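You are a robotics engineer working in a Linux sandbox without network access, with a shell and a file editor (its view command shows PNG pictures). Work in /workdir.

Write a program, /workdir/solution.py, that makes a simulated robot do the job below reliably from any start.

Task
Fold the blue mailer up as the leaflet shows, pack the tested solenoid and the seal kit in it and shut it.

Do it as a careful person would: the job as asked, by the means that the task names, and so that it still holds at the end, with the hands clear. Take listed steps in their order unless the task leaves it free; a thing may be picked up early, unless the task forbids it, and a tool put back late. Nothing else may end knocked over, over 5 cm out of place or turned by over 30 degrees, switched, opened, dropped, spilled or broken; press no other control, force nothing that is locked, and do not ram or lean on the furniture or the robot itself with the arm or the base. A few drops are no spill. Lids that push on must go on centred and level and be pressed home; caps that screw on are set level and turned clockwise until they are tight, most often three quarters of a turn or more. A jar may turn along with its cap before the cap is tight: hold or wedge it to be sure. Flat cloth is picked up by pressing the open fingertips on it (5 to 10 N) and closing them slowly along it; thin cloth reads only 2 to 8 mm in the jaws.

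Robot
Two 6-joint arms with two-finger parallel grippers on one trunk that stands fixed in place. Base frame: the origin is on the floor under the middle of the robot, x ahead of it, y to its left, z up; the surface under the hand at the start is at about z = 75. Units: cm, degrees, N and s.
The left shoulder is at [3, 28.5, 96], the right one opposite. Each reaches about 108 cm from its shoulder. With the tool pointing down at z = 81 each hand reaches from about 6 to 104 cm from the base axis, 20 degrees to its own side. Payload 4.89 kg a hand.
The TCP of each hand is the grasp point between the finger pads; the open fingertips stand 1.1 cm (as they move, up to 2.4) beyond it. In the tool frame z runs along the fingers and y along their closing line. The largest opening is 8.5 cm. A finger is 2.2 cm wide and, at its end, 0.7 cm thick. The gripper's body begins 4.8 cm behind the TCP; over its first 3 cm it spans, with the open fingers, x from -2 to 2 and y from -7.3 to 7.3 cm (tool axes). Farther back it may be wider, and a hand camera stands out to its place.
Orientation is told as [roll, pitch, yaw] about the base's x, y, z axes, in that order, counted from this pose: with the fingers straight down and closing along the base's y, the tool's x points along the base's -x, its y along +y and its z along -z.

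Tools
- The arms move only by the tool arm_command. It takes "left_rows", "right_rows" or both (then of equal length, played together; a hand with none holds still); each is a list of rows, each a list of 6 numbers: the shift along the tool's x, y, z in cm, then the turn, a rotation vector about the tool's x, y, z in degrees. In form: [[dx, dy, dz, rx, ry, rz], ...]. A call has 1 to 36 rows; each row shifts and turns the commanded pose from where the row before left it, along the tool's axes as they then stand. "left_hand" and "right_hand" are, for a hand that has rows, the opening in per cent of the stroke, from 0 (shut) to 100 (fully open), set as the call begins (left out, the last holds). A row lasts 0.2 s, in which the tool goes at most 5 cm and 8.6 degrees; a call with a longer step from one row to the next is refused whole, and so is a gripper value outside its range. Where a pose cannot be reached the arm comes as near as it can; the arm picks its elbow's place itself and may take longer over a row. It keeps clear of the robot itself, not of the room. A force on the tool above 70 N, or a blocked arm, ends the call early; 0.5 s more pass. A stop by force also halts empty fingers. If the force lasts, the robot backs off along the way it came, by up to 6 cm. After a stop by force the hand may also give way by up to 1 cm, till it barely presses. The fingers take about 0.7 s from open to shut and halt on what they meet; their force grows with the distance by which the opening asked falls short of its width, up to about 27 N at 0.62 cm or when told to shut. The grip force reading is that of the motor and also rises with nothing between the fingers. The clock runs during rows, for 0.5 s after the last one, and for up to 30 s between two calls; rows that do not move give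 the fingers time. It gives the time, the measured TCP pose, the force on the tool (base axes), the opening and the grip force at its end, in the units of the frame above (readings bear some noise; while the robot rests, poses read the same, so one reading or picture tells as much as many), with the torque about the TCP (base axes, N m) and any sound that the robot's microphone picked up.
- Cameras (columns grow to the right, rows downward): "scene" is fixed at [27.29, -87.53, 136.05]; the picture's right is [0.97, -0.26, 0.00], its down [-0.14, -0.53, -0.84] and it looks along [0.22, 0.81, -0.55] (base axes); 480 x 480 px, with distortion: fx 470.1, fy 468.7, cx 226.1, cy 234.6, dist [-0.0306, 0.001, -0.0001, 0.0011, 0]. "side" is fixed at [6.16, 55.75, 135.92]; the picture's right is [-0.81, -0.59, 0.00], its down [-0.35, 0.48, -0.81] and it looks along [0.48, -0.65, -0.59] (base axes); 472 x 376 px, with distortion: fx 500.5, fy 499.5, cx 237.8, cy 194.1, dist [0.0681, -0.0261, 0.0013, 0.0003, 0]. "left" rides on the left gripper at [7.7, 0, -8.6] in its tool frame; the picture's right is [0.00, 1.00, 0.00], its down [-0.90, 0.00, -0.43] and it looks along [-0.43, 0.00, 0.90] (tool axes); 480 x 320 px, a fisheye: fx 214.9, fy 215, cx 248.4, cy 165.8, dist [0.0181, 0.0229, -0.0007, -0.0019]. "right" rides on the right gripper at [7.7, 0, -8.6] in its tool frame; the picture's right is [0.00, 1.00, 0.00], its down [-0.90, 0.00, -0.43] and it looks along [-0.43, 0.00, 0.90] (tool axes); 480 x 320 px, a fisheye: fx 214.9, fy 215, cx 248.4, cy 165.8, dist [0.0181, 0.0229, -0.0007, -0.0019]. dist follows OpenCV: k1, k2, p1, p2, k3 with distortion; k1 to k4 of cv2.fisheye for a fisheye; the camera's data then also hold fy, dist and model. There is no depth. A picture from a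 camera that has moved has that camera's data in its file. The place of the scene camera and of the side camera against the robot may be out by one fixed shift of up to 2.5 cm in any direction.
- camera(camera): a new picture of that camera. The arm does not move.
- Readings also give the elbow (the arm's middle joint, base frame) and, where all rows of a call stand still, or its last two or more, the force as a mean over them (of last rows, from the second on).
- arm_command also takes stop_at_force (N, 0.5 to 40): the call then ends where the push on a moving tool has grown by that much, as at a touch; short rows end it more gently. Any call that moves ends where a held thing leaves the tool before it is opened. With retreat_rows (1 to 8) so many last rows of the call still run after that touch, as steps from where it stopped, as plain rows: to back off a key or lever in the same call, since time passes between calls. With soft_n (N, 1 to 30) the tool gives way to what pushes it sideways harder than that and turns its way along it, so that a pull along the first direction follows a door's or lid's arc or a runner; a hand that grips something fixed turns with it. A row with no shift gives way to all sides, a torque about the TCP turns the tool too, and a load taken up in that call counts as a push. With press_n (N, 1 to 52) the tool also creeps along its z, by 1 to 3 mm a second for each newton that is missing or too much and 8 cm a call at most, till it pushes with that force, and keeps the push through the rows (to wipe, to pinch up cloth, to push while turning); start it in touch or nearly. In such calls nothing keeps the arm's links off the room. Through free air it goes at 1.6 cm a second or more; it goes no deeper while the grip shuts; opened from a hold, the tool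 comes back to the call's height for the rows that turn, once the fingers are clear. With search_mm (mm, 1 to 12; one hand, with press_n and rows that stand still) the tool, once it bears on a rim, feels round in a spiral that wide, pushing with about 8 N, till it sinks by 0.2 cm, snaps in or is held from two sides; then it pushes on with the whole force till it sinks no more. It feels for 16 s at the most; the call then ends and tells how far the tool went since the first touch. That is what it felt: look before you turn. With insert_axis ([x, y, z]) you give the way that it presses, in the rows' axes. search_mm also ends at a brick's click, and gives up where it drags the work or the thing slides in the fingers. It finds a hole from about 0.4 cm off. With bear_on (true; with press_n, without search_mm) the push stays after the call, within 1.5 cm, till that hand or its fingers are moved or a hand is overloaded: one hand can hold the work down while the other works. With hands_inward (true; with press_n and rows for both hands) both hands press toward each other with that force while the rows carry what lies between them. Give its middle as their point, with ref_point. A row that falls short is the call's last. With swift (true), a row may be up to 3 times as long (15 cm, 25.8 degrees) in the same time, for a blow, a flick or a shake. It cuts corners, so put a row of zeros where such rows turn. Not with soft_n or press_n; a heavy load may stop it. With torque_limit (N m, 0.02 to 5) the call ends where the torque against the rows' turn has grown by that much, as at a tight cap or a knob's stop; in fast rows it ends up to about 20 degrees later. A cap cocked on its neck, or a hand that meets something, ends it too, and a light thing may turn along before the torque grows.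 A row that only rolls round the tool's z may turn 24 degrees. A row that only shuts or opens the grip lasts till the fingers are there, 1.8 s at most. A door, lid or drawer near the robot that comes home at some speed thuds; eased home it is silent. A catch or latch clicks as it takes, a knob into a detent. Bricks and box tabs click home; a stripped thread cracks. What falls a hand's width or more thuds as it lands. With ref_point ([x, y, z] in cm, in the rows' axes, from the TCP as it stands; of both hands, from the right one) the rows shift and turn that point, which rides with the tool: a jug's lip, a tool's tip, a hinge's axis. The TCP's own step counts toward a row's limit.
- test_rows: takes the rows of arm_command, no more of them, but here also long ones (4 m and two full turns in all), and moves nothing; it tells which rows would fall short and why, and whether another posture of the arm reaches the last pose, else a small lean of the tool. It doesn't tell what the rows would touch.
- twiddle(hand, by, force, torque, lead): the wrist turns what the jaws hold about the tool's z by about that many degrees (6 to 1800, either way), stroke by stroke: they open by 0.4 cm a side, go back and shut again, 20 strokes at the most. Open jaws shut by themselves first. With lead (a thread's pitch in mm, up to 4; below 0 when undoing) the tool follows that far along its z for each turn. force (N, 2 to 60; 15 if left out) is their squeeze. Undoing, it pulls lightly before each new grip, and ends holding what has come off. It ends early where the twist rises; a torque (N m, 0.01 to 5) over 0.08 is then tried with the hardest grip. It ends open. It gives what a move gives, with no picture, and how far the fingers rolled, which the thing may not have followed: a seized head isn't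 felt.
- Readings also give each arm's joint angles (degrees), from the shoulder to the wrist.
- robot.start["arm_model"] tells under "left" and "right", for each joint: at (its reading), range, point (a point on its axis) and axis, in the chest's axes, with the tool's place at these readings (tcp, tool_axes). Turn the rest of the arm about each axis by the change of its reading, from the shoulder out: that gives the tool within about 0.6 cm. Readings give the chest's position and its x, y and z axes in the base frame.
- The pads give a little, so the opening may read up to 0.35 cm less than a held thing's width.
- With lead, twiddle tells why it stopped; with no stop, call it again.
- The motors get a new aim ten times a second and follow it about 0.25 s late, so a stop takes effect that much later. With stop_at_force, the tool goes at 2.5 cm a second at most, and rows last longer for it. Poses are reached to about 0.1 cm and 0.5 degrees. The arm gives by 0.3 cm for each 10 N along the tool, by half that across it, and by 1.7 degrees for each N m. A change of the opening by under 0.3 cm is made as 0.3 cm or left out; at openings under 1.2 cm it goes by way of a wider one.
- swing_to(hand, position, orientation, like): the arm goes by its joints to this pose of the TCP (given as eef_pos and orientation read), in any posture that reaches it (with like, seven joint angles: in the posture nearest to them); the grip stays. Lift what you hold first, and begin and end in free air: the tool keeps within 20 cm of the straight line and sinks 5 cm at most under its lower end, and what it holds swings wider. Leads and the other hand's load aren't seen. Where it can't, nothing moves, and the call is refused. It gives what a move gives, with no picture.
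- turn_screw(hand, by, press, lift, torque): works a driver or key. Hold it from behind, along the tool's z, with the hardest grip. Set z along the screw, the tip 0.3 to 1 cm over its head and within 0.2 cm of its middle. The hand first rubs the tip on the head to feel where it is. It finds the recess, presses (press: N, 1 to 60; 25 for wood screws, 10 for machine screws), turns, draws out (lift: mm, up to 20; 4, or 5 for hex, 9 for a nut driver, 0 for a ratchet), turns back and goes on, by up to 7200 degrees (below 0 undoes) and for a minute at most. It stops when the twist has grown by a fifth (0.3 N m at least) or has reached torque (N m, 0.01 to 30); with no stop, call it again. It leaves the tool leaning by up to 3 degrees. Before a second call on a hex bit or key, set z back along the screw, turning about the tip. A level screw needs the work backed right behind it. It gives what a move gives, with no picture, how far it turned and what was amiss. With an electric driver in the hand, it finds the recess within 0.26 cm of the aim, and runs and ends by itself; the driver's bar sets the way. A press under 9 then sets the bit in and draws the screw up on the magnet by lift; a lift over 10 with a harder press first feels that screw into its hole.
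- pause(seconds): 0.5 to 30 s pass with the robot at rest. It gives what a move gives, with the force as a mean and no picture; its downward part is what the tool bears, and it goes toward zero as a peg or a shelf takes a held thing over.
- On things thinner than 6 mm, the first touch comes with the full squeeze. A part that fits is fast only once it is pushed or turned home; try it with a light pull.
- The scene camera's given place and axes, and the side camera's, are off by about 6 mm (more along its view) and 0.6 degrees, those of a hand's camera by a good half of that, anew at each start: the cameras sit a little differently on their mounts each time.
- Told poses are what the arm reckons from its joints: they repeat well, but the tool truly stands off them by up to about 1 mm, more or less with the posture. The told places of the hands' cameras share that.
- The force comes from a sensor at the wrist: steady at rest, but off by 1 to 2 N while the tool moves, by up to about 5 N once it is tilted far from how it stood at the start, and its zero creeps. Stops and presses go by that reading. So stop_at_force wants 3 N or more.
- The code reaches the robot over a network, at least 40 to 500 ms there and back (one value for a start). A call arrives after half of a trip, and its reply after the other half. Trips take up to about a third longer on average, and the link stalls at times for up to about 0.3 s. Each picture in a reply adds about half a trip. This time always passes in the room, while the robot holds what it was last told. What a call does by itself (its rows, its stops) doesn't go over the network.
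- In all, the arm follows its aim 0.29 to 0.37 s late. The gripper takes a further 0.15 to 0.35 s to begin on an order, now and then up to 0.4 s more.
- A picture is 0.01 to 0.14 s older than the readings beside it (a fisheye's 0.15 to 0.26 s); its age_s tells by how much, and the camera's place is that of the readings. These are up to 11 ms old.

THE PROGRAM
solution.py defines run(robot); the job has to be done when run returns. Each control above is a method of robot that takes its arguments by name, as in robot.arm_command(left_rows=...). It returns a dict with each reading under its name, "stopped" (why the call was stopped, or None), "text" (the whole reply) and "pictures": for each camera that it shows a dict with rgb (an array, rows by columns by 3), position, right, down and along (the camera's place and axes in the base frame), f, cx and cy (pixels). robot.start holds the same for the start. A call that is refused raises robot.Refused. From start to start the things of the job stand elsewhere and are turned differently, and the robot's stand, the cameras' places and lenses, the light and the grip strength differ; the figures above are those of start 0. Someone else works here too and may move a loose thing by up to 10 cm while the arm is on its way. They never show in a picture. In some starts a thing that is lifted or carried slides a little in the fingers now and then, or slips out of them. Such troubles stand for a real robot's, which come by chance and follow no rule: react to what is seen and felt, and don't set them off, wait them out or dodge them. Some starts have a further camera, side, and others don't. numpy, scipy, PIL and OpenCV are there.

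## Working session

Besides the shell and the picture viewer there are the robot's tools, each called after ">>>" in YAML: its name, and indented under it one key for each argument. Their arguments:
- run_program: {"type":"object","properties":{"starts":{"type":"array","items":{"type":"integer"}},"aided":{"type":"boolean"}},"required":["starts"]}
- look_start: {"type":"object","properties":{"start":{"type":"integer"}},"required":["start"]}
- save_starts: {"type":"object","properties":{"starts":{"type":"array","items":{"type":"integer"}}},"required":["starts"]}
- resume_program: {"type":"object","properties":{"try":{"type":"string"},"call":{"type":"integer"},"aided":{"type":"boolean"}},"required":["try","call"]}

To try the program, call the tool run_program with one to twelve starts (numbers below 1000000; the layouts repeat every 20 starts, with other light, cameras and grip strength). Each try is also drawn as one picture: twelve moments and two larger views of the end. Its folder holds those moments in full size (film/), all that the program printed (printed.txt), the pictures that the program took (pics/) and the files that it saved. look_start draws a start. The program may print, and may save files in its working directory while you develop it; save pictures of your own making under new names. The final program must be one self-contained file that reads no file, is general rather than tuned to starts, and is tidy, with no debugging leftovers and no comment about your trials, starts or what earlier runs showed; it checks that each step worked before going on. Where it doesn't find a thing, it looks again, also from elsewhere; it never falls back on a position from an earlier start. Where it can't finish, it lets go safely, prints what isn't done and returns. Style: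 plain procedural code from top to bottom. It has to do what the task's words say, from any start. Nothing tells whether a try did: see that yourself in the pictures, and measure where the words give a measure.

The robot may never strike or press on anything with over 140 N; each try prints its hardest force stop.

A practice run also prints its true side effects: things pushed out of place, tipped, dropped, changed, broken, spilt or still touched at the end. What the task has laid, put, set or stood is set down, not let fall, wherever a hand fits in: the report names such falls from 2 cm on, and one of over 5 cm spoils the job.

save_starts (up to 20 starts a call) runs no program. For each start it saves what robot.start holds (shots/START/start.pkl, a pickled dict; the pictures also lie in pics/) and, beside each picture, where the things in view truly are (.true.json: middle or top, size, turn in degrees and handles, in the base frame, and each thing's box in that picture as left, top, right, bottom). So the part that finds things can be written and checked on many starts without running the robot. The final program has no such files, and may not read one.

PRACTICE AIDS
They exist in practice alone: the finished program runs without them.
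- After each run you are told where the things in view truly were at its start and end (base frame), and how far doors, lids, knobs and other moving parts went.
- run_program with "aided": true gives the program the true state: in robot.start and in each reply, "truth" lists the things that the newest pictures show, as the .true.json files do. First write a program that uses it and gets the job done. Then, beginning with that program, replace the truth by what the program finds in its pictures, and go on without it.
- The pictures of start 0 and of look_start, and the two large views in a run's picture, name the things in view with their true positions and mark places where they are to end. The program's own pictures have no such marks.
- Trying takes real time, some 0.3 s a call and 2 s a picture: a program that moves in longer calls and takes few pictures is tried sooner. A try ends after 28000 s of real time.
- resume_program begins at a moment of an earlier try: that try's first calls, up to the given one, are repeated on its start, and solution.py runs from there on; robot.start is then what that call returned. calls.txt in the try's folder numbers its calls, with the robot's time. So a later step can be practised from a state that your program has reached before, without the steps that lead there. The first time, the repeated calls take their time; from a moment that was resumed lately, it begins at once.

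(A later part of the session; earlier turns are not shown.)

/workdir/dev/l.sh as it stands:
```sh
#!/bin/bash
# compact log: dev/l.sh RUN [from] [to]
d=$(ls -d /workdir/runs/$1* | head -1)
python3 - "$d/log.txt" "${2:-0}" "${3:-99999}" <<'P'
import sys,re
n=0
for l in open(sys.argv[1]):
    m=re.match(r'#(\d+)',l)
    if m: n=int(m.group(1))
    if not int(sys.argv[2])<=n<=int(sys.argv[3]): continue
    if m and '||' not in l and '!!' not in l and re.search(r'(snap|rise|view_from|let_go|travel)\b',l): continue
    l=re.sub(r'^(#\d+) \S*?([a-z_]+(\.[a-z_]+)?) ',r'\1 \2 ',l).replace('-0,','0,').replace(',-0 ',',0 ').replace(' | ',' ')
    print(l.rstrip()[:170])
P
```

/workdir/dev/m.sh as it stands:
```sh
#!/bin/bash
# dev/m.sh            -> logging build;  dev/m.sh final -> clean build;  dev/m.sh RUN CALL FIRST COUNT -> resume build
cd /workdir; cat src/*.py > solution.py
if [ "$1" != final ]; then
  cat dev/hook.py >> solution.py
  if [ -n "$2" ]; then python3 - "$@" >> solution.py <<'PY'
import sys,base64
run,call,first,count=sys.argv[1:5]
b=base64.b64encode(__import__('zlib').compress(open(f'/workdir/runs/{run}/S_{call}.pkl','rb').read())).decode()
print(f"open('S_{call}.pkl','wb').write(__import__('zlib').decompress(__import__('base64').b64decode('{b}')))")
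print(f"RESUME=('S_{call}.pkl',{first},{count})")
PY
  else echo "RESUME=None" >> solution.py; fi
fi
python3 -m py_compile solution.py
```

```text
truly, at the start (base frame, cm): blue mailer middle [43.7, -3.7, 75.1], turned -97.0 degrees; tested solenoid middle [63.5, 21.4, 76.2], turned 4.0 degrees; blue mailer inside top [44.1, -3.7, 75.3], turned -97.0 degrees; seal kit middle [53.6, -26.7, 75.9], turned -128.0 degrees; blue mailer right lid wing middle [60.1, -16.2, 75.1], turned to 0.0 degrees (shut 90.0, open 0.0); blue mailer left inner wall middle [46.0, 15.9, 75.1], turned to 0.0 degrees (shut 90.0, open 0.0); blue mailer left wall top middle [45.6, 12.4, 75.1], turned to 0.0 degrees (shut 90.0, open 0.0); blue mailer right back ear middle [51.1, -16.1, 75.1], turned to 0.0 degrees (shut 90.0, open 0.0); red spool middle [48.5, -45.1, 77.6], turned -90.0 degrees; blue mailer left back ear middle [53.8, 6.8, 75.1], turned to 0.0 degrees (shut 90.0, open 0.0); blue mailer left outer wall middle [45.2, 8.8, 75.1], turned to -0.0 degrees (shut 90.0, open 0.0); blue mailer right inner wall middle [41.5, -23.3, 75.1], turned to 0.0 degrees (shut 90.0, open 0.0); blue mailer right wall top middle [41.9, -19.8, 75.1], turned to 0.0 degrees (shut 90.0, open 0.0); gold spool middle [48.5, -49.7, 77.5], turned -90.0 degrees; blue mailer left lid wing middle [62.5, 4.8, 75.1], turned to 0.0 degrees (shut 90.0, open 0.0); blue mailer right outer wall middle [42.3, -16.2, 75.1], turned to -0.0 degrees (shut 90.0, open 0.0)
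truly, at the end (base frame, cm): blue mailer middle [49.8, -2.4, 75.1], turned -90.0 degrees; tested solenoid middle [50.1, 1.2, 76.5], turned 90.0 degrees; blue mailer inside top [50.2, -2.4, 75.3], turned -90.0 degrees; seal kit middle [50.1, -4.4, 76.2], turned 180.0 degrees; blue mailer right wall top middle [49.8, -11.4, 81.6], turned to 92.6 degrees (shut 90.0, open 0.0); blue mailer left wall top middle [49.8, 6.7, 81.6], turned to 92.9 degrees (shut 90.0, open 0.0); blue mailer right lid wing middle [49.9, -10.5, 79.0], turned to 90.7 degrees (shut 90.0, open 0.0); blue mailer right back ear middle [52.9, -11.4, 78.2], turned to 89.5 degrees (shut 90.0, open 0.0); blue mailer left lid wing middle [49.9, 5.8, 79.0], turned to 91.8 degrees (shut 90.0, open 0.0); blue mailer right outer wall middle [49.8, -11.7, 78.4], turned to 89.6 degrees (shut 90.0, open 0.0); blue mailer left back ear middle [52.9, 6.7, 78.2], turned to 89.5 degrees (shut 90.0, open 0.0); blue mailer left outer wall middle [49.8, 7.0, 78.4], turned to 89.6 degrees (shut 90.0, open 0.0); blue mailer right inner wall middle [49.8, -11.0, 78.4], turned to 86.8 degrees (shut 90.0, open 0.0); blue mailer left inner wall middle [49.8, 6.3, 78.4], turned to 86.5 degrees (shut 90.0, open 0.0); blue mailer right front ear middle [46.6, -11.4, 78.3], turned to 89.5 degrees (shut 90.0, open 0.0); blue mailer left front ear middle [46.6, 6.7, 78.3], turned to 89.6 degrees (shut 90.0, open 0.0)
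truly, parts that move: blue mailer right lid wing turns from 90 (shut) to 0 (open) degrees: 0 at the start, -17.6 to 170.7 on the way, 90.7 at the end; blue mailer left inner wall turns from 90 (shut) to 0 (open) degrees: 0 at the start, 0 to 110.4 on the way, 86.5 at the end; blue mailer left wall top turns from 90 (shut) to 0 (open) degrees: 0 at the start, -0.7 to 99.4 on the way, 92.9 at the end; blue mailer right back ear turns from 90 (shut) to 0 (open) degrees: 0 at the start, -78.1 to 169.5 on the way, 89.5 at the end; blue mailer left back ear turns from 90 (shut) to 0 (open) degrees: 0 at the start, -78.1 to 167.7 on the way, 89.5 at the end; blue mailer left outer wall turns from 90 (shut) to 0 (open) degrees: -0 at the start, -1.8 to 90.4 on the way, 89.6 at the end; blue mailer right inner wall turns from 90 (shut) to 0 (open) degrees: 0 at the start, 0 to 105.9 on the way, 86.8 at the end; blue mailer right wall top turns from 90 (shut) to 0 (open) degrees: 0 at the start, 0 to 97.4 on the way, 92.6 at the end
The mailer is folded, packed and shut.

start 309: the program ran to its end; ended at 1044 s after 444 calls; force stops 0; side effects: none; picture: runs/070_start309/film.png
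truly, at the start (base frame, cm): blue mailer middle [52.1, 13.4, 75.1], turned -81.0 degrees; tested solenoid middle [64.6, 39.6, 76.2], turned -103.0 degrees; blue mailer inside top [52.5, 13.5, 75.3], turned -81.0 degrees; seal kit middle [57.9, -23.3, 75.9], turned 131.0 degrees; blue mailer left inner wall middle [49.1, 32.9, 75.1], turned to 0.0 degrees (shut 90.0, open 0.0); blue mailer left lid wing middle [68.0, 26.6, 75.1], turned to 0.0 degrees (shut 90.0, open 0.0); blue mailer left back ear middle [59.0, 26.1, 75.1], turned to 0.0 degrees (shut 90.0, open 0.0); blue mailer right inner wall middle [55.0, -6.1, 75.1], turned to 0.0 degrees (shut 90.0, open 0.0); blue mailer left wall top middle [49.7, 29.4, 75.1], turned to 0.0 degrees (shut 90.0, open 0.0); blue mailer right wall top middle [54.5, -2.6, 75.1], turned to 0.0 degrees (shut 90.0, open 0.0); blue mailer right outer wall middle [54.0, 1.0, 75.1], turned to -0.0 degrees (shut 90.0, open 0.0); blue mailer left outer wall middle [50.2, 25.9, 75.1], turned to -0.0 degrees (shut 90.0, open 0.0); blue mailer right back ear middle [62.5, 3.4, 75.1], turned to 0.0 degrees (shut 90.0, open 0.0); blue mailer right front ear middle [45.2, 0.7, 75.1], turned to -0.0 degrees (shut 90.0, open 0.0); blue mailer right lid wing middle [71.1, 5.6, 75.1], turned to 0.0 degrees (shut 90.0, open 0.0); blue mailer back wall middle [60.9, 14.8, 75.1], turned to -0.0 degrees (shut 90.0, open 0.0)
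truly, at the end (base frame, cm): blue mailer middle [50.3, 7.5, 75.1], turned -91.0 degrees; tested solenoid middle [50.1, 11.1, 76.5], turned -90.0 degrees; blue mailer inside top [50.7, 7.5, 75.3], turned -91.0 degrees; seal kit middle [50.4, 5.4, 76.2], turned 179.0 degrees; blue mailer right wall top middle [50.2, -1.5, 81.6], turned to 92.8 degrees (shut 90.0, open 0.0); blue mailer left wall top middle [50.4, 16.5, 81.6], turned to 92.7 degrees (shut 90.0, open 0.0); blue mailer right lid wing middle [50.3, -0.7, 79.0], turned to 90.3 degrees (shut 90.0, open 0.0); blue mailer right back ear middle [53.3, -1.5, 78.2], turned to 89.5 degrees (shut 90.0, open 0.0); blue mailer left lid wing middle [50.5, 15.7, 79.0], turned to 91.2 degrees (shut 90.0, open 0.0); blue mailer right outer wall middle [50.2, -1.8, 78.4], turned to 89.6 degrees (shut 90.0, open 0.0); blue mailer left back ear middle [53.5, 16.5, 78.2], turned to 89.5 degrees (shut 90.0, open 0.0); blue mailer left outer wall middle [50.4, 16.9, 78.4], turned to 89.6 degrees (shut 90.0, open 0.0); blue mailer right inner wall middle [50.2, -1.1, 78.4], turned to 86.5 degrees (shut 90.0, open 0.0); blue mailer left inner wall middle [50.4, 16.2, 78.4], turned to 86.7 degrees (shut 90.0, open 0.0); blue mailer right front ear middle [47.0, -1.5, 78.3], turned to 89.5 degrees (shut 90.0, open 0.0); blue mailer left front ear middle [47.2, 16.6, 78.3], turned to 89.5 degrees (shut 90.0, open 0.0)
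truly, parts that move: blue mailer left inner wall turns from 90 (shut) to 0 (open) degrees: 0 at the start, 0 to 109.9 on the way, 86.7 at the end; blue mailer left lid wing turns from 90 (shut) to 0 (open) degrees: 0 at the start, -17.1 to 172 on the way, 91.2 at the end; blue mailer left back ear turns from 90 (shut) to 0 (open) degrees: 0 at the start, -76.3 to 169.2 on the way, 89.5 at the end; blue mailer right inner wall turns from 90 (shut) to 0 (open) degrees: 0 at the start, 0 to 107.6 on the way, 86.5 at the end; blue mailer left wall top turns from 90 (shut) to 0 (open) degrees: 0 at the start, 0 to 99.4 on the way, 92.7 at the end; blue mailer right wall top turns from 90 (shut) to 0 (open) degrees: 0 at the start, -0.7 to 98.1 on the way, 92.8 at the end; blue mailer right outer wall turns from 90 (shut) to 0 (open) degrees: -0 at the start, -1.1 to 90.4 on the way, 89.6 at the end; blue mailer left outer wall turns from 90 (shut) to 0 (open) degrees: -0 at the start, -0 to 90.4 on the way, 89.6 at the end
Setback on the way to pack the solenoid: the solenoid has slipped
Setback on the way to pack the solenoid: the solenoid is not between the fingers
The mailer is folded, packed and shut.
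```

View /workdir/runs/070_start303/film.png

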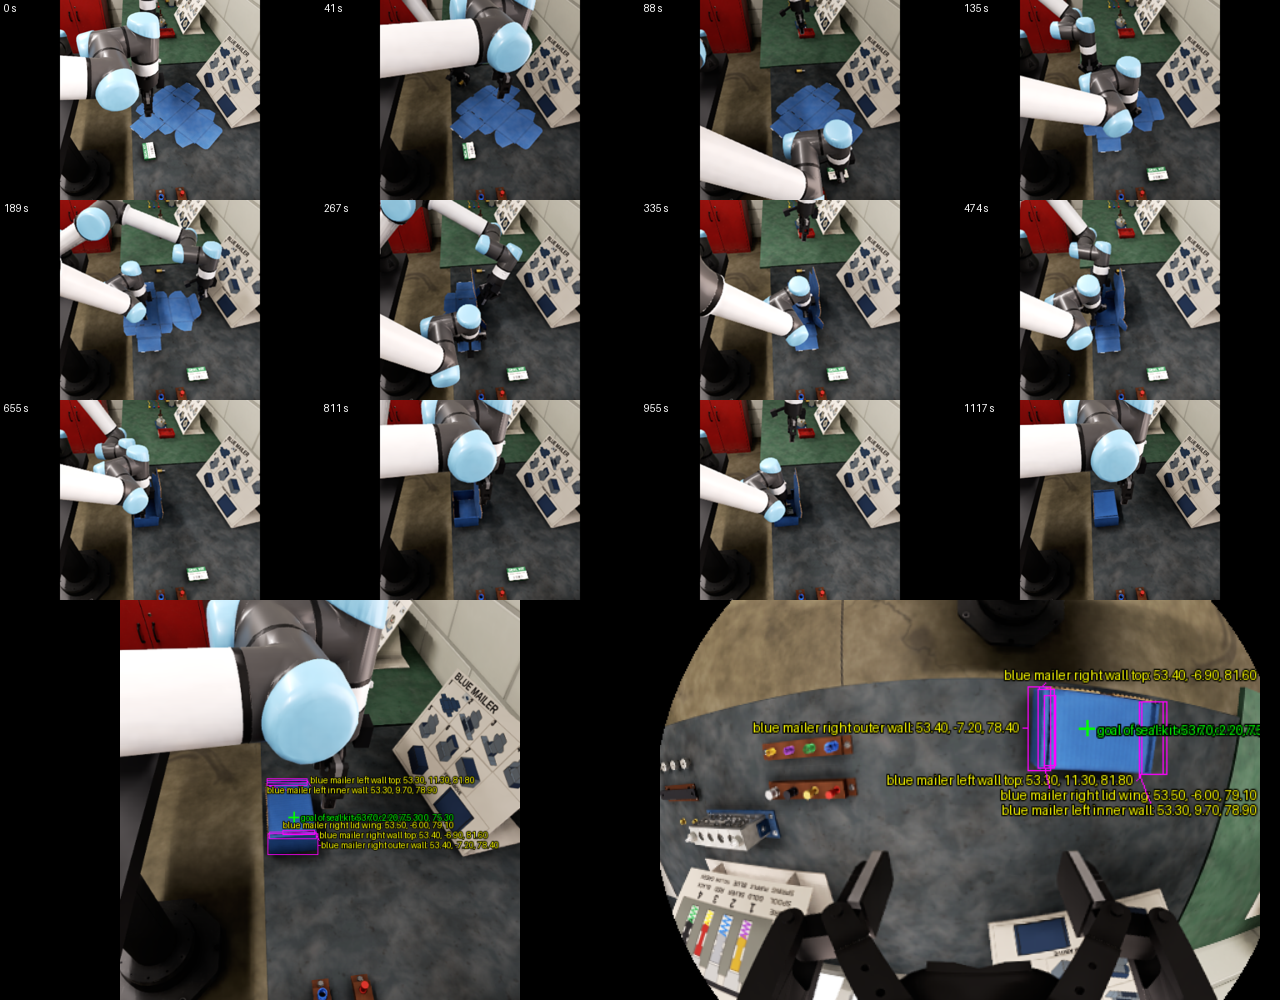

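```bash
cd /workdir; ls runs/070_start303 runs/070_start303/film; ls runs/070_start303/pics | tr '\n' ' '; echo; head -c 600 runs/070_start303/calls.txt; grep -n "click\|swing" runs/070_start303/calls.txt | cut -c1-200
```

```text
runs/070_start303:
calls.txt
film
film.png
pics
printed.txt
solution.py

runs/070_start303/film:
00_0s.png
01_41s.png
02_88s.png
03_135s.png
04_189s.png
05_267s.png
06_335s.png
07_474s.png
08_655s.png
09_811s.png
10_955s.png
11_1117s.png
000_left.json 000_left.png 000_right.json 000_right.png 000_scene.json 000_scene.png 000_side.json 000_side.png 004_left.json 004_left.png 005_right.json 005_right.png 008_left.json 008_left.png 009_right.json 009_right.png 011_left.json 011_left.png 012_right.json 012_right.png 018_left.json 018_left.png 019_right.json 019_right.png 025_left.json 025_left.png 046_right.json 046_right.png 065_left.json 065_left.png 066_right.json 066_right.png 083_left.json 083_left.png 084_right.json 084_right.png 148_left.json 148_left.png 149_right.json 149_right.png 162_left.json 162_left.png 163_right.json 163_right.png 207_left.json 207_left.png 208_right.json 208_right.png 263_left.json 263_left.png 264_right.json 264_right.png 365_left.json 365_left.png 366_right.json 366_right.png 370_left.json 370_left.png 384_left.json 384_left.png 385_right.json 385_right.png 389_left.json 389_left.png 392_left.json 392_left.png 393_right.json 393_right.png 396_left.json 396_left.png 397_right.json 397_right.png 402_left.json 402_left.png 424_left.json 424_left.png 425_right.json 425_right.png 429_right.json 429_right.png 447_left.json 447_left.png 448_right.json 448_right.png 474_left.json 474_left.png 475_right.json 475_right.png 500_left.json 500_left.png 501_right.json 501_right.png 
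1 1.2 s arm_command
2 2.4 s arm_command
3 4.2 s arm_command
4 4.3 s camera
5 4.6 s camera
6 6.7 s arm_command
7 6.9 s camera
8 7.2 s camera
9 11.4 s arm_command
10 11.5 s camera
11 11.8 s camera
12 18.2 s arm_command
13 19.6 s arm_command
14 23.0 s arm_command
15 23.1 s camera
16 23.4 s camera
17 25.8 s arm_command
18 33.8 s arm_command
19 36.0 s arm_command
20 36.2 s camera
21 37.6 s arm_command
22 41.0 s arm_command
23 43.2 s arm_command
24 44.6 s arm_command
25 45.6 s arm_command
26 48.2 s arm_command
27 49.4 s arm_command
28 52.5 s arm_command
29 54.5 s arm_command
30 56.5 s arm_command
31310:310 781.9 s swing_to
314:314 793.5 s swing_to
331:331 833.0 s swing_to
332:332 834.2 s swing_to
```

```bash
cd /workdir; cp solution.py dev/solution_run070.py; dev/m.sh
```

```text
(no output)
```

>>> run_program:
  starts: [303]
  aided: true

```text
start 303: the program ran to its end; ended at 1110 s after 443 calls; force stops 0; side effects: none; picture: runs/071_start303/film.png
truly, at the start (base frame, cm): blue mailer middle [65.9, 3.9, 75.1], turned -140.0 degrees; tested solenoid middle [52.8, 23.9, 76.2], turned -43.0 degrees; blue mailer inside top [66.1, 3.6, 75.3], turned -140.0 degrees; seal kit middle [53.2, -21.0, 75.9], turned 94.0 degrees; blue mailer right inner wall middle [50.7, -8.7, 75.1], turned to 0.0 degrees (shut 90.0, open 0.0); blue mailer right wall top middle [53.4, -6.4, 75.1], turned to 0.0 degrees (shut 90.0, open 0.0); blue mailer right back ear middle [62.6, -10.2, 75.1], turned to 0.0 degrees (shut 90.0, open 0.0); blue mailer right outer wall middle [56.1, -4.1, 75.1], turned to -0.0 degrees (shut 90.0, open 0.0); blue mailer right lid wing middle [68.9, -16.5, 75.1], turned to 0.0 degrees (shut 90.0, open 0.0); blue mailer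 left front ear middle [69.1, 18.0, 75.1], turned to -0.0 degrees (shut 90.0, open 0.0); blue mailer front wall middle [60.2, 10.7, 75.1], turned to 0.0 degrees (shut 90.0, open 0.0); blue mailer right front ear middle [51.4, 3.3, 75.1], turned to -0.0 degrees (shut 90.0, open 0.0); blue spring middle [56.0, -40.1, 76.7], turned -90.0 degrees; red spool middle [63.5, -40.1, 77.6], turned -90.0 degrees; blue mailer back wall middle [71.5, -3.0, 75.1], turned to -0.0 degrees (shut 90.0, open 0.0); blue mailer lid middle [77.1, -9.7, 75.1], turned to -0.0 degrees (shut 90.0, open 0.0)
truly, at the end (base frame, cm): blue mailer middle [53.1, 2.2, 75.1], turned -90.0 degrees; tested solenoid middle [53.3, 5.8, 76.5], turned -91.0 degrees; blue mailer inside top [53.5, 2.2, 75.3], turned -90.0 degrees; seal kit middle [53.5, 0.1, 76.2], turned 0.0 degrees; blue mailer left wall top middle [53.1, 11.2, 81.6], turned to 93.1 degrees (shut 90.0, open 0.0); blue mailer right wall top middle [53.1, -6.8, 81.6], turned to 92.5 degrees (shut 90.0, open 0.0); blue mailer left lid wing middle [53.3, 10.4, 79.0], turned to 90.8 degrees (shut 90.0, open 0.0); blue mailer right lid wing middle [53.2, -5.9, 79.0], turned to 91.5 degrees (shut 90.0, open 0.0); blue mailer left back ear middle [56.2, 11.2, 78.2], turned to 89.5 degrees (shut 90.0, open 0.0); blue mailer right back ear middle [56.2, -6.8, 78.2], turned to 89.5 degrees (shut 90.0, open 0.0); blue mailer left outer wall middle [53.1, 11.6, 78.4], turned to 89.6 degrees (shut 90.0, open 0.0); blue mailer right outer wall middle [53.1, -7.1, 78.4], turned to 89.6 degrees (shut 90.0, open 0.0); blue mailer left inner wall middle [53.1, 10.8, 78.4], turned to 86.3 degrees (shut 90.0, open 0.0); blue mailer right inner wall middle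 [53.1, -6.4, 78.4], turned to 86.8 degrees (shut 90.0, open 0.0); blue mailer left front ear middle [50.0, 11.2, 78.3], turned to 89.5 degrees (shut 90.0, open 0.0); blue mailer right front ear middle [49.9, -6.8, 78.3], turned to 89.5 degrees (shut 90.0, open 0.0)
truly, parts that move: blue mailer right inner wall turns from 90 (shut) to 0 (open) degrees: 0 at the start, 0 to 109.7 on the way, 86.8 at the end; blue mailer right wall top turns from 90 (shut) to 0 (open) degrees: 0 at the start, -0.7 to 97.3 on the way, 92.5 at the end; blue mailer right back ear turns from 90 (shut) to 0 (open) degrees: 0 at the start, -74.4 to 169.1 on the way, 89.5 at the end; blue mailer right outer wall turns from 90 (shut) to 0 (open) degrees: -0 at the start, -0.1 to 90.4 on the way, 89.6 at the end; blue mailer right lid wing turns from 90 (shut) to 0 (open) degrees: 0 at the start, -16.8 to 172 on the way, 91.5 at the end; blue mailer left front ear turns from 90 (shut) to 0 (open) degrees: -0 at the start, -68 to 170.9 on the way, 89.5 at the end; blue mailer front wall turns from 90 (shut) to 0 (open) degrees: 0 at the start, 0 to 160.2 on the way, 89.4 at the end; blue mailer right front ear turns from 90 (shut) to 0 (open) degrees: -0 at the start, -74.9 to 169.6 on the way, 89.5 at the end
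Setback on the way to pack the seal kit: stopped in row 4 (right hand): the held thing left the tool; the commanded pose is now the measured one
The mailer is folded, packed and shut.
```

```bash
cd /workdir; grep -n "^==" runs/071_start303/log.txt; dev/l.sh 071 228 330; sed -n '270,320p' runs/070_start303/calls.txt | awk '{printf "%s:%s%s ", $1,$2,substr($4,1,1)}'; echo; sed -n '265,320p' runs/071_start303/calls.txt | awk '{printf "%s:%s%s ", $1,$2,substr($4,1,1)}'
```

```text
1:== find the mailer and the things to pack 0
19:== line up the blank 11
80:== fold the back wall up 65
138:== fold the front wall up 118
195:== fold the ears in 171
250:== roll the side walls 221
354:== pack the solenoid 320
382:== pack the seal kit 342
403:== pack the seal kit 358
444:== fold the lid's wings 392
473:== shut the lid 418
#228 find_edge.feel r 25.1,-0.0,-0.0 F0,-1,0 touch
#229 hold_front.find_edge r 25.1,-0.0,-0.0 F0,0,-0
#230 find_edge.feel r 23.3,0.0,0.0 F1,0,-1 touch
#231 hold_front.hold_front r 24.9,-0.1,1.0 F-1,0,-1
  @@ felt [ 0.03 -0.03 -0.05]
#233 square_back.rise r 24.9,-0.0,17.5 F0,0,-1 || box[53.0,2.1,75.2]-90
#234 side_wall.square_back r 13.7,7.1,18.5 F0,0,0 w6.52
#235 side_wall.square_back r 11.5,7.1,12.6 F0,1,0 w6.52
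#236 square_back.grip r 11.5,7.1,12.5 F-1,-2,0 w0.32 || BW=80 LID=8 RLW=1
#237 side_wall.square_back r 11.4,7.1,12.6 F-1,0,2 w0.32 || BW=87 LID=3 RLW=-17
#238 square_back.grip r 11.4,7.1,12.5 F0,0,0 w3.47 || BW=84 LID=0 RLW=-1
#239 side_wall.square_back r 23.4,8.6,15.5 F-1,1,0 w3.47
#240 side_wall.raise_side r 28.1,-1.6,12.0 F0,0,0
#241 raise_side.approach r 25.0,-1.6,1.2 F0,0,0
#242 side_wall.raise_side l -4.4,-5.7,4.5 F-1,1,0 w0.29 || LOW=8 box[53.1,2.2,76.7]-90t9
#243 side_wall.raise_side r 20.6,-1.6,1.3 F1,0,0
#244 side_wall.raise_side l -3.7,-5.8,3.6 F-1,1,1 w0.29 || LOW=1 RIW=6 ROW=11 RWT=6 box[53.0,2.0,75.2]-90
#245 side_wall.raise_side r 16.0,-1.5,8.3 F2,0,-1 || ROW=50
#246 side_wall.raise_side r 6.6,-1.5,8.9 F2,0,1 || RIW=13 ROW=90 RWT=42
#247 side_wall.raise_side r 7.2,-1.6,8.7 F0,-1,2 w1.51 || RWT=46
#248 side_wall.raise_side r 7.9,-1.6,8.3 F0,0,2 w3.04 || RIW=10
#249 side_wall.raise_side r 8.6,-1.6,7.9 F0,0,2 w4.48
#250 side_wall.raise_side r 8.0,-1.6,6.5 F1,0,2 w4.45 || RWT=82
#251 sides.side_wall r 7.3,-1.6,2.8 F0,0,2 w4.48 || RIW=40 RWT=95
#252 sides.side_wall r 8.3,-1.6,1.6 F-1,0,1 w3.4 || RIW=60
#253 sides.side_wall r 8.6,-1.6,1.7 F-3,-1,0 w2.88 || RIW=70 RWT=93
#254 sides.side_wall r 8.8,-1.5,1.9 F-4,-2,1 w2.32 || RIW=89 RWT=79
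#255 sides.side_wall r 9.2,-1.6,1.9 F-3,0,0 w1.31 || RIW=110 RWT=69
#256 sides.side_wall r 9.2,-1.5,1.6 F-3,0,7 w1.37
#257 side_wall.grip r 9.2,-1.5,1.6 F0,0,-1 w2.95 || RIW=102 RWT=77
#259 sides.side_wall r 9.0,0.0,11.0 F0,-1,-0
#260 side_wall.approach r 9.0,0.0,7.9 F0,-1,-0
#261 side_wall.feel r 9.0,-0.0,7.2 F0,0,1 touch !!HEARD click, click || BW=88 RIW=99 RWT=81
#262 side_wall.press r 8.9,-0.0,6.9 F2,-5,32 || RIW=86 RWT=94
#265 sides.side_wall r 21.0,-0.0,13.6 F0,-1,-0
#267 hold_front.clasp r 6.9,-5.7,12.1 F0,0,0 w5.47
#268 clasp.approach r 3.8,-5.7,3.7 F0,0,0 w5.47
#269 clasp.grip r 3.8,-5.7,3.7 F0,-1,0 w0.32
#270 release.grip l -3.7,-5.7,3.6 F-1,0,0 w3.01
#271 clasp.release l -7.2,-5.8,13.5 F-1,0,0 w3.01
#272 clasp.release l -21.2,-5.8,15.6 F0,0,0 w3.01
#273 hold_front.find_edge l -25.0,0.0,10.0 F1,0,-0
#274 find_edge.approach l -25.0,0.0,0.7 F0,0,0
#275 find_edge.feel l -25.0,-0.0,-0.0 F0,0,1 touch
#276 hold_front.find_edge l -25.0,-0.0,-0.0 F0,0,1
#277 find_edge.feel l -23.1,-0.0,0.0 F-1,0,0 touch
#278 hold_front.hold_front l -24.8,-0.1,1.0 F1,0,-1
  @@ felt [ 0.03 -0.02 -0.05]
#281 side_wall.square_back l -13.7,6.0,18.4 F-1,1,0 w6.52
#282 side_wall.square_back l -11.6,6.0,12.6 F0,0,0 w6.52
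#283 square_back.grip l -11.6,6.0,12.6 F0,-1,0 w0.29
#284 side_wall.square_back l -11.3,7.0,12.5 F1,-1,3 w0.32 || LLW=-17
#285 square_back.grip l -11.4,7.1,12.5 F0,0,0 w3.47 || LLW=-4
#286 side_wall.square_back l -23.4,8.6,15.5 F0,1,1 w3.47
#287 side_wall.raise_side l -28.0,-1.6,12.0 F-2,2,1
#288 raise_side.approach l -25.0,-1.6,1.2 F-2,2,1
#289 side_wall.raise_side r 4.3,-5.7,4.6 F-1,0,-1 w0.29 || box[53.1,1.8,76.6]-90t9
#290 side_wall.raise_side l -20.5,-1.6,1.2 F-3,2,0
#291 side_wall.raise_side r 3.6,-5.7,3.8 F0,0,2 w0.29 || LIW=6 LOW=11 LWT=6 box[53.1,2.0,75.2]-90
#292 side_wall.raise_side l -16.0,-1.7,8.2 F-3,2,0 || LOW=50
#293 side_wall.raise_side l -6.5,-1.6,8.8 F-2,0,3 || LIW=13 LOW=90 LWT=46
#294 side_wall.raise_side l -7.1,-1.6,8.5 F0,0,3 w1.51
#295 side_wall.raise_side l -7.8,-1.6,8.2 F0,0,2 w3.04 || LIW=10 LWT=49
#296 side_wall.raise_side l -8.5,-1.6,7.8 F0,1,2 w4.48
#297 side_wall.raise_side l -8.0,-1.7,6.5 F0,-1,2 w4.45 || LWT=83
#298 sides.side_wall l -7.3,-1.6,2.8 F0,0,3 w4.48 || LIW=34 LWT=100
#299 sides.side_wall l -8.2,-1.5,1.6 F0,0,4 w3.47 || LIW=57
#300 sides.side_wall l -8.6,-1.5,1.7 F4,0,0 w2.88 || LIW=70 LWT=92
#301 sides.side_wall l -8.8,-1.5,1.8 F4,-1,1 w2.36 || LIW=87 LWT=80
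#302 sides.side_wall l -9.2,-1.6,1.9 F3,0,3 w1.48 || LIW=108 LWT=69
#303 sides.side_wall l -9.2,-1.5,1.6 F1,-1,8 w1.44
#304 side_wall.grip l -9.2,-1.5,1.6 F1,0,0 w3.04 || LIW=102 LWT=78
#306 sides.side_wall l -9.0,0.0,11.0 F-1,0,-1
#307 side_wall.approach l -9.0,0.0,7.8 F-1,0,-0
#308 side_wall.feel l -9.0,-0.0,7.1 F0,0,0 touch !!HEARD click, click || LIW=99 LWT=81
#309 side_wall.press l -8.9,0.0,6.9 F0,-6,32 || LIW=86 LWT=94
#312 sides.side_wall l -21.0,0.1,13.8 F-1,0,-1
#313 release.grip r 3.6,-5.7,3.7 F0,0,0 w3.01
#314 sides.release r 7.1,-5.7,13.7 F0,0,0 w3.01
#315 sides.release r 21.1,-5.7,15.7 F-1,1,0 w3.01
  @@ mailer [ 53.4    1.99 -90.31] err [ 0.3  -0.01 -0.31] mech [ 0.03 -0.12 -0.05] ls92 rs89 b90 0.966
== pack the solenoid 320
  @@ mailer [ 53.35   2.   -89.99] err [0.25 0.   0.01] mech [ 0.3  -0.01 -0.31] b90 0.964
  @@ solenoid 0.16 [ 50.57   6.78 -15.99]
#321 pick.hover l -32.0,12.1,30.9 F0,0,-0
#322 hover.approach l -32.0,12.1,13.0 F0,0,-1
#323 hover.approach l -31.9,12.0,9.9 F0,0,-0
  @@ solenoid 0.79 [65.55 34.13  0.4 ]
#325 pack.pick l -32.2,12.4,6.2 F0,0,0 w5.6
#326 pick.approach l -32.1,12.4,0.4 F-1,0,-1 w5.6
#327 pick.grip l -32.1,12.4,0.4 F-1,0,0 w2.39
#328 pack.pick l -32.2,12.4,2.1 F-1,0,-2 w2.39 || sol[65.3,34.2,77.9]-90
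#329 carry_to.carry l -32.1,12.5,2.2 F-1,0,-2 w2.39
#330 carry_to.carry l -22.0,-0.3,2.1 F0,0,-2 w2.39 || sol[52.5,24.0,77.9]-90
270:684.4a 271:685.8a 272:687.6a 273:691.0a 274:695.8a 275:698.5a 276:699.9a 277:704.6a 278:706.2a 279:707.6a 280:709.2a 281:713.2a 282:716.8a 283:719.2a 284:721.6a 285:723.8a 286:725.6a 287:729.4a 288:735.0a 289:736.6a 290:738.6a 291:740.2a 292:743.2a 293:747.6a 294:749.0a 295:750.4a 296:751.8a 297:753.8a 298:757.0a 299:758.8a 300:760.3a 301:762.5a 302:764.1a 303:765.9a 304:767.7a 305:770.1a 306:771.5a 307:773.7a 308:778.7a 309:780.5a 310:781.9s 311:784.1a 312:789.1a 313:791.1a 314:793.5s 315:795.3a 316:795.5c 317:795.7c 318:799.0a 319:807.0a 320:809.2a 
265:674.0a 266:675.2a 267:679.2a 268:684.0a 269:686.6a 270:688.6a 271:690.0a 272:691.8a 273:695.2a 274:700.0a 275:702.5a 276:703.9a 277:709.0a 278:710.6a 279:712.0a 280:713.6a 281:717.6a 282:721.2a 283:723.8a 284:726.2a 285:728.2a 286:730.0a 287:733.8a 288:739.4a 289:741.0a 290:743.0a 291:744.6a 292:747.6a 293:752.0a 294:753.4a 295:754.8a 296:756.2a 297:758.2a 298:761.4a 299:763.5a 300:765.7a 301:768.0a 302:769.6a 303:771.4a 304:773.9a 305:775.5a 306:777.1a 307:779.5a 308:782.1a 309:785.1a 310:787.1a 311:788.3a 312:790.1a 313:792.3a 314:793.7a 315:795.5a 316:797.4a 317:799.2a 318:802.8a 319:802.9c 320:803.2c 
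```

```bash
cd /workdir; cat > solution.py <<'E'
def run(robot):
    s=robot.start
    for k in ('t','left_eef_pos','left_orientation','left_grip_width','left_finger_force','left_wrist_force','right_eef_pos','right_grip_width'): print(k,s[k],end='; ')
    t=s.get('truth') or []
    if isinstance(t,dict): t=t.get('things',t)
    print([(x['name'].replace('blue mailer ',''),x.get('now')) for x in t if 'left' in x['name'] or 'back wall' in x['name'] or 'front wall' in x['name']])
E
for r in 066 063; do for d in runs/${r}_*; do python3 - $d <<'P'
import sys,re
L=open(sys.argv[1]+'/log.txt').read().splitlines()
o=[]
for i,l in enumerate(L):
    if 'side_wall.grip' in l:
        o.append('/'.join(re.search(r' w([\d.]+)',L[j]).group(1) for j in (i-4,i-3,i-2,i-1)))
print(sys.argv[1][-3:],*o,end=' | ')
P
done; done
```

```text
120 2.77/2.28/1.25/1.25 2.84/2.24/1.32/1.35 | 121 2.81/2.16/1.22/1.22 2.81/2.09/1.22/1.3 | 122 2.01/2.01/1.29/1.25 2.01/2.01/1.25/1.29 | 123 1.96/1.2/1.2/1.24 1.56/1.63/1.24/1.24 | 124 2.65/2.0/1.25/1.27 2.04/1.83/1.25/1.25 | 125 1.19/1.81/2.08/1.24 1.97/1.97/1.24/1.24 | 126 2.83/2.24/1.37/1.37 2.75/2.17/1.31/1.37 | 127 2.85/2.05/1.27/1.24 2.23/2.05/1.21/1.24 | 135 2.85/2.24/1.29/1.25 2.89/2.24/1.37/1.41 | 136 2.08/2.05/1.24/1.27 2.0/2.0/1.24/1.24 | 137 2.04/1.23/1.23/1.29 2.67/2.13/1.23/1.32 | 139 2.0/1.24/1.24/1.24 2.76/2.05/1.24/1.29 | 108 2.03/2.03/1.25/1.27 1.95/1.95/1.25/1.25 | 109 2.75/2.08/1.25/1.25 2.69/2.08/1.25/1.28 | 110 2.04/2.08/1.24/1.28 2.84/2.24/1.32/1.36 | 111 2.07/2.07/1.32/1.23 2.85/2.28/1.41/1.44 | 112 2.05/1.25/1.25/1.25 2.01/2.01/1.25/1.25 | 113 2.68/1.92/1.23/1.23 2.68/2.03/1.23/1.27 | 114 2.8/2.21/1.37/1.23 2.83/2.24/1.37/1.4 | 115 | 118 1.99/1.99/1.23/1.23 2.8/2.24/1.37/1.4 | 
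```

>>> resume_program:
  try: "070_start303"
  call: 305
  aided: true

```text
start 303: the program ran to its end; ended at 770 s after 0 calls; force stops 0; side effects: post box front is still touched; picture: runs/072_start303/film.png
truly, at the start (base frame, cm): blue mailer middle [65.9, 3.9, 75.1], turned -140.0 degrees; tested solenoid middle [52.8, 23.9, 76.2], turned -43.0 degrees; blue mailer inside top [66.1, 3.6, 75.3], turned -140.0 degrees; seal kit middle [53.2, -21.0, 75.9], turned 94.0 degrees; blue mailer right inner wall middle [50.7, -8.7, 75.1], turned to 0.0 degrees (shut 90.0, open 0.0); blue mailer right wall top middle [53.4, -6.4, 75.1], turned to 0.0 degrees (shut 90.0, open 0.0); blue mailer right back ear middle [62.6, -10.2, 75.1], turned to 0.0 degrees (shut 90.0, open 0.0); blue mailer right outer wall middle [56.1, -4.1, 75.1], turned to -0.0 degrees (shut 90.0, open 0.0); blue mailer right lid wing middle [68.9, -16.5, 75.1], turned to 0.0 degrees (shut 90.0, open 0.0); blue mailer left front ear middle [69.1, 18.0, 75.1], turned to -0.0 degrees (shut 90.0, open 0.0); blue mailer front wall middle [60.2, 10.7, 75.1], turned to 0.0 degrees (shut 90.0, open 0.0); blue mailer right front ear middle [51.4, 3.3, 75.1], turned to -0.0 degrees (shut 90.0, open 0.0); blue spring middle [56.0, -40.1, 76.7], turned -90.0 degrees; red spool middle [63.5, -40.1, 77.6], turned -90.0 degrees; blue mailer back wall middle [71.5, -3.0, 75.1], turned to -0.0 degrees (shut 90.0, open 0.0); blue mailer lid middle [77.1, -9.7, 75.1], turned to -0.0 degrees (shut 90.0, open 0.0)
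truly, at the end (base frame, cm): blue mailer middle [53.3, 2.0, 75.2], turned -90.0 degrees; tested solenoid middle [65.1, 34.0, 76.2], turned -90.0 degrees; blue mailer inside top [53.7, 2.0, 75.3], turned -90.0 degrees; seal kit middle [71.4, -33.0, 75.9], turned 0.0 degrees; blue mailer left inner wall middle [53.3, 10.6, 78.7], turned to 108.9 degrees (shut 90.0, open 0.0); blue mailer left outer wall middle [53.3, 11.3, 78.4], turned to 89.9 degrees (shut 90.0, open 0.0); blue mailer left front ear middle [50.1, 11.0, 78.3], turned to 89.5 degrees (shut 90.0, open 0.0); blue mailer left wall top middle [53.3, 11.0, 81.8], turned to 69.5 degrees (shut 90.0, open 0.0); blue mailer left back ear middle [56.5, 11.0, 78.3], turned to 89.5 degrees (shut 90.0, open 0.0); blue mailer front wall middle [47.6, 2.0, 78.4], turned to 89.7 degrees (shut 90.0, open 0.0); blue mailer right front ear middle [50.2, -7.0, 78.3], turned to 89.5 degrees (shut 90.0, open 0.0); blue mailer right wall top middle [53.3, -7.0, 81.7], turned to 92.8 degrees (shut 90.0, open 0.0); blue mailer right inner wall middle [53.3, -6.6, 78.4], turned to 86.6 degrees (shut 90.0, open 0.0); blue mailer right outer wall middle [53.3, -7.4, 78.4], turned to 89.6 degrees (shut 90.0, open 0.0); blue mailer right back ear middle [56.5, -7.0, 78.3], turned to 89.5 degrees (shut 90.0, open 0.0); blue mailer left lid wing middle [59.4, 12.6, 87.1], turned to -2.3 degrees (shut 90.0, open 0.0)
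truly, parts that move: blue mailer right inner wall turns from 90 (shut) to 0 (open) degrees: 0 at the start, 0 to 109.6 on the way, 86.6 at the end; blue mailer right wall top turns from 90 (shut) to 0 (open) degrees: 0 at the start, -0.7 to 98.1 on the way, 92.8 at the end; blue mailer right back ear turns from 90 (shut) to 0 (open) degrees: 0 at the start, -76.8 to 169.6 on the way, 89.5 at the end; blue mailer right outer wall turns from 90 (shut) to 0 (open) degrees: -0 at the start, -0.4 to 90.4 on the way, 89.6 at the end; blue mailer right lid wing turns from 90 (shut) to 0 (open) degrees: 0 at the start, -17.6 to 0.3 on the way, -3.8 at the end; blue mailer left front ear turns from 90 (shut) to 0 (open) degrees: -0 at the start, -67.4 to 170.6 on the way, 89.5 at the end; blue mailer front wall turns from 90 (shut) to 0 (open) degrees: 0 at the start, 0 to 160.1 on the way, 89.7 at the end; blue mailer right front ear turns from 90 (shut) to 0 (open) degrees: -0 at the start, -74.8 to 171 on the way, 89.5 at the end
t 770.1; left_eef_pos [51.76, 10.79, 79.24]; left_orientation [5.6, -0.3, 0.1]; left_grip_width 3.04; left_finger_force 0.1; left_wrist_force [-0.1, -0.7, -0.4]; right_eef_pos [47.65, -2.62, 80.85]; right_grip_width 0.29; [('left inner wall', 108.9), ('left outer wall', 89.9), ('left front ear', 89.5), ('left wall top', 69.5), ('left back ear', 89.5), ('front wall', 89.7), ('left lid wing', -2.3)]
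```

>>> resume_program:
  try: "070_start303"
  call: 304
  aided: true

```text
start 303: the program ran to its end; ended at 768 s after 0 calls; force stops 0; side effects: post box front is still touched; post box left side is still touched; post box left inner is still touched; picture: runs/073_start303/film.png
truly, at the start (base frame, cm): blue mailer middle [65.9, 3.9, 75.1], turned -140.0 degrees; tested solenoid middle [52.8, 23.9, 76.2], turned -43.0 degrees; blue mailer inside top [66.1, 3.6, 75.3], turned -140.0 degrees; seal kit middle [53.2, -21.0, 75.9], turned 94.0 degrees; blue mailer right inner wall middle [50.7, -8.7, 75.1], turned to 0.0 degrees (shut 90.0, open 0.0); blue mailer right wall top middle [53.4, -6.4, 75.1], turned to 0.0 degrees (shut 90.0, open 0.0); blue mailer right back ear middle [62.6, -10.2, 75.1], turned to 0.0 degrees (shut 90.0, open 0.0); blue mailer right outer wall middle [56.1, -4.1, 75.1], turned to -0.0 degrees (shut 90.0, open 0.0); blue mailer right lid wing middle [68.9, -16.5, 75.1], turned to 0.0 degrees (shut 90.0, open 0.0); blue mailer left front ear middle [69.1, 18.0, 75.1], turned to -0.0 degrees (shut 90.0, open 0.0); blue mailer front wall middle [60.2, 10.7, 75.1], turned to 0.0 degrees (shut 90.0, open 0.0); blue mailer right front ear middle [51.4, 3.3, 75.1], turned to -0.0 degrees (shut 90.0, open 0.0); blue spring middle [56.0, -40.1, 76.7], turned -90.0 degrees; red spool middle [63.5, -40.1, 77.6], turned -90.0 degrees; blue mailer back wall middle [71.5, -3.0, 75.1], turned to -0.0 degrees (shut 90.0, open 0.0); blue mailer lid middle [77.1, -9.7, 75.1], turned to -0.0 degrees (shut 90.0, open 0.0)
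truly, at the end (base frame, cm): blue mailer middle [53.3, 2.1, 75.1], turned -90.0 degrees; tested solenoid middle [65.1, 34.0, 76.2], turned -90.0 degrees; blue mailer inside top [53.7, 2.1, 75.3], turned -90.0 degrees; seal kit middle [71.4, -33.0, 75.9], turned 0.0 degrees; blue mailer left inner wall middle [53.3, 10.5, 78.7], turned to 106.6 degrees (shut 90.0, open 0.0); blue mailer left outer wall middle [53.3, 11.4, 78.4], turned to 90.4 degrees (shut 90.0, open 0.0); blue mailer left front ear middle [50.1, 11.0, 78.3], turned to 90.1 degrees (shut 90.0, open 0.0); blue mailer left wall top middle [53.3, 11.0, 81.8], turned to 69.0 degrees (shut 90.0, open 0.0); blue mailer left back ear middle [56.5, 11.1, 78.3], turned to 90.1 degrees (shut 90.0, open 0.0); blue mailer front wall middle [47.7, 2.1, 78.4], turned to 89.7 degrees (shut 90.0, open 0.0); blue mailer right front ear middle [50.2, -6.9, 78.3], turned to 89.5 degrees (shut 90.0, open 0.0); blue mailer right wall top middle [53.4, -6.9, 81.6], turned to 92.8 degrees (shut 90.0, open 0.0); blue mailer right inner wall middle [53.4, -6.6, 78.4], turned to 86.6 degrees (shut 90.0, open 0.0); blue mailer right outer wall middle [53.4, -7.3, 78.4], turned to 89.6 degrees (shut 90.0, open 0.0); blue mailer right back ear middle [56.6, -6.9, 78.3], turned to 89.5 degrees (shut 90.0, open 0.0); blue mailer left lid wing middle [59.4, 12.7, 87.1], turned to -2.3 degrees (shut 90.0, open 0.0)
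truly, parts that move: blue mailer right inner wall turns from 90 (shut) to 0 (open) degrees: 0 at the start, 0 to 109.6 on the way, 86.6 at the end; blue mailer right wall top turns from 90 (shut) to 0 (open) degrees: 0 at the start, -0.7 to 98.1 on the way, 92.8 at the end; blue mailer right back ear turns from 90 (shut) to 0 (open) degrees: 0 at the start, -76.8 to 169.6 on the way, 89.5 at the end; blue mailer right outer wall turns from 90 (shut) to 0 (open) degrees: -0 at the start, -0.4 to 90.4 on the way, 89.6 at the end; blue mailer right lid wing turns from 90 (shut) to 0 (open) degrees: 0 at the start, -17.6 to 0.3 on the way, -3.8 at the end; blue mailer left front ear turns from 90 (shut) to 0 (open) degrees: -0 at the start, -67.4 to 170.6 on the way, 90.1 at the end; blue mailer front wall turns from 90 (shut) to 0 (open) degrees: 0 at the start, 0 to 160.1 on the way, 89.7 at the end; blue mailer right front ear turns from 90 (shut) to 0 (open) degrees: -0 at the start, -74.8 to 171 on the way, 89.5 at the end
t 767.7; left_eef_pos [51.75, 10.78, 79.23]; left_orientation [5.4, -0.3, 0.1]; left_grip_width 1.64; left_finger_force 10.2; left_wrist_force [-2.2, -2.4, 13.6]; right_eef_pos [47.65, -2.55, 80.84]; right_grip_width 0.29; [('left inner wall', 106.6), ('left outer wall', 90.4), ('left front ear', 90.1), ('left wall top', 69.0), ('left back ear', 90.1), ('front wall', 89.7), ('left lid wing', -2.3)]
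```

```bash
cd /workdir; ls runs/070_start307/pics/*.png | tail -9 | xargs -n1 basename | tr '\n' ' '; python3 - <<'E'
import cv2,glob,numpy as np
f=sorted(glob.glob('/workdir/runs/070_start307/pics/*.png'))[-6:]
ims=[cv2.resize(cv2.imread(x)[0:200,100:400],None,fx=1.3,fy=1.3) for x in f]
cv2.imwrite('/workdir/v/a.png',np.vstack([np.hstack(ims[:3]),np.hstack(ims[3:])]))
E
cat runs/06[0-6]_*/log.txt runs/05*/log.txt 2>/dev/null | grep -o "[a-z_.]* | .*HEARD [a-z, ]*" | sed 's/ | .*HEARD/ /' | sort | uniq -c | sort -rn | head
```

```text
372_left.png 373_right.png 377_right.png 395_left.png 396_right.png 423_left.png 424_right.png 449_left.png 450_right.png      44 sides.side_wall  click, click 
     12 sides.side_wall  click, click
     11 sides.side_wall.feel  click, click 
```

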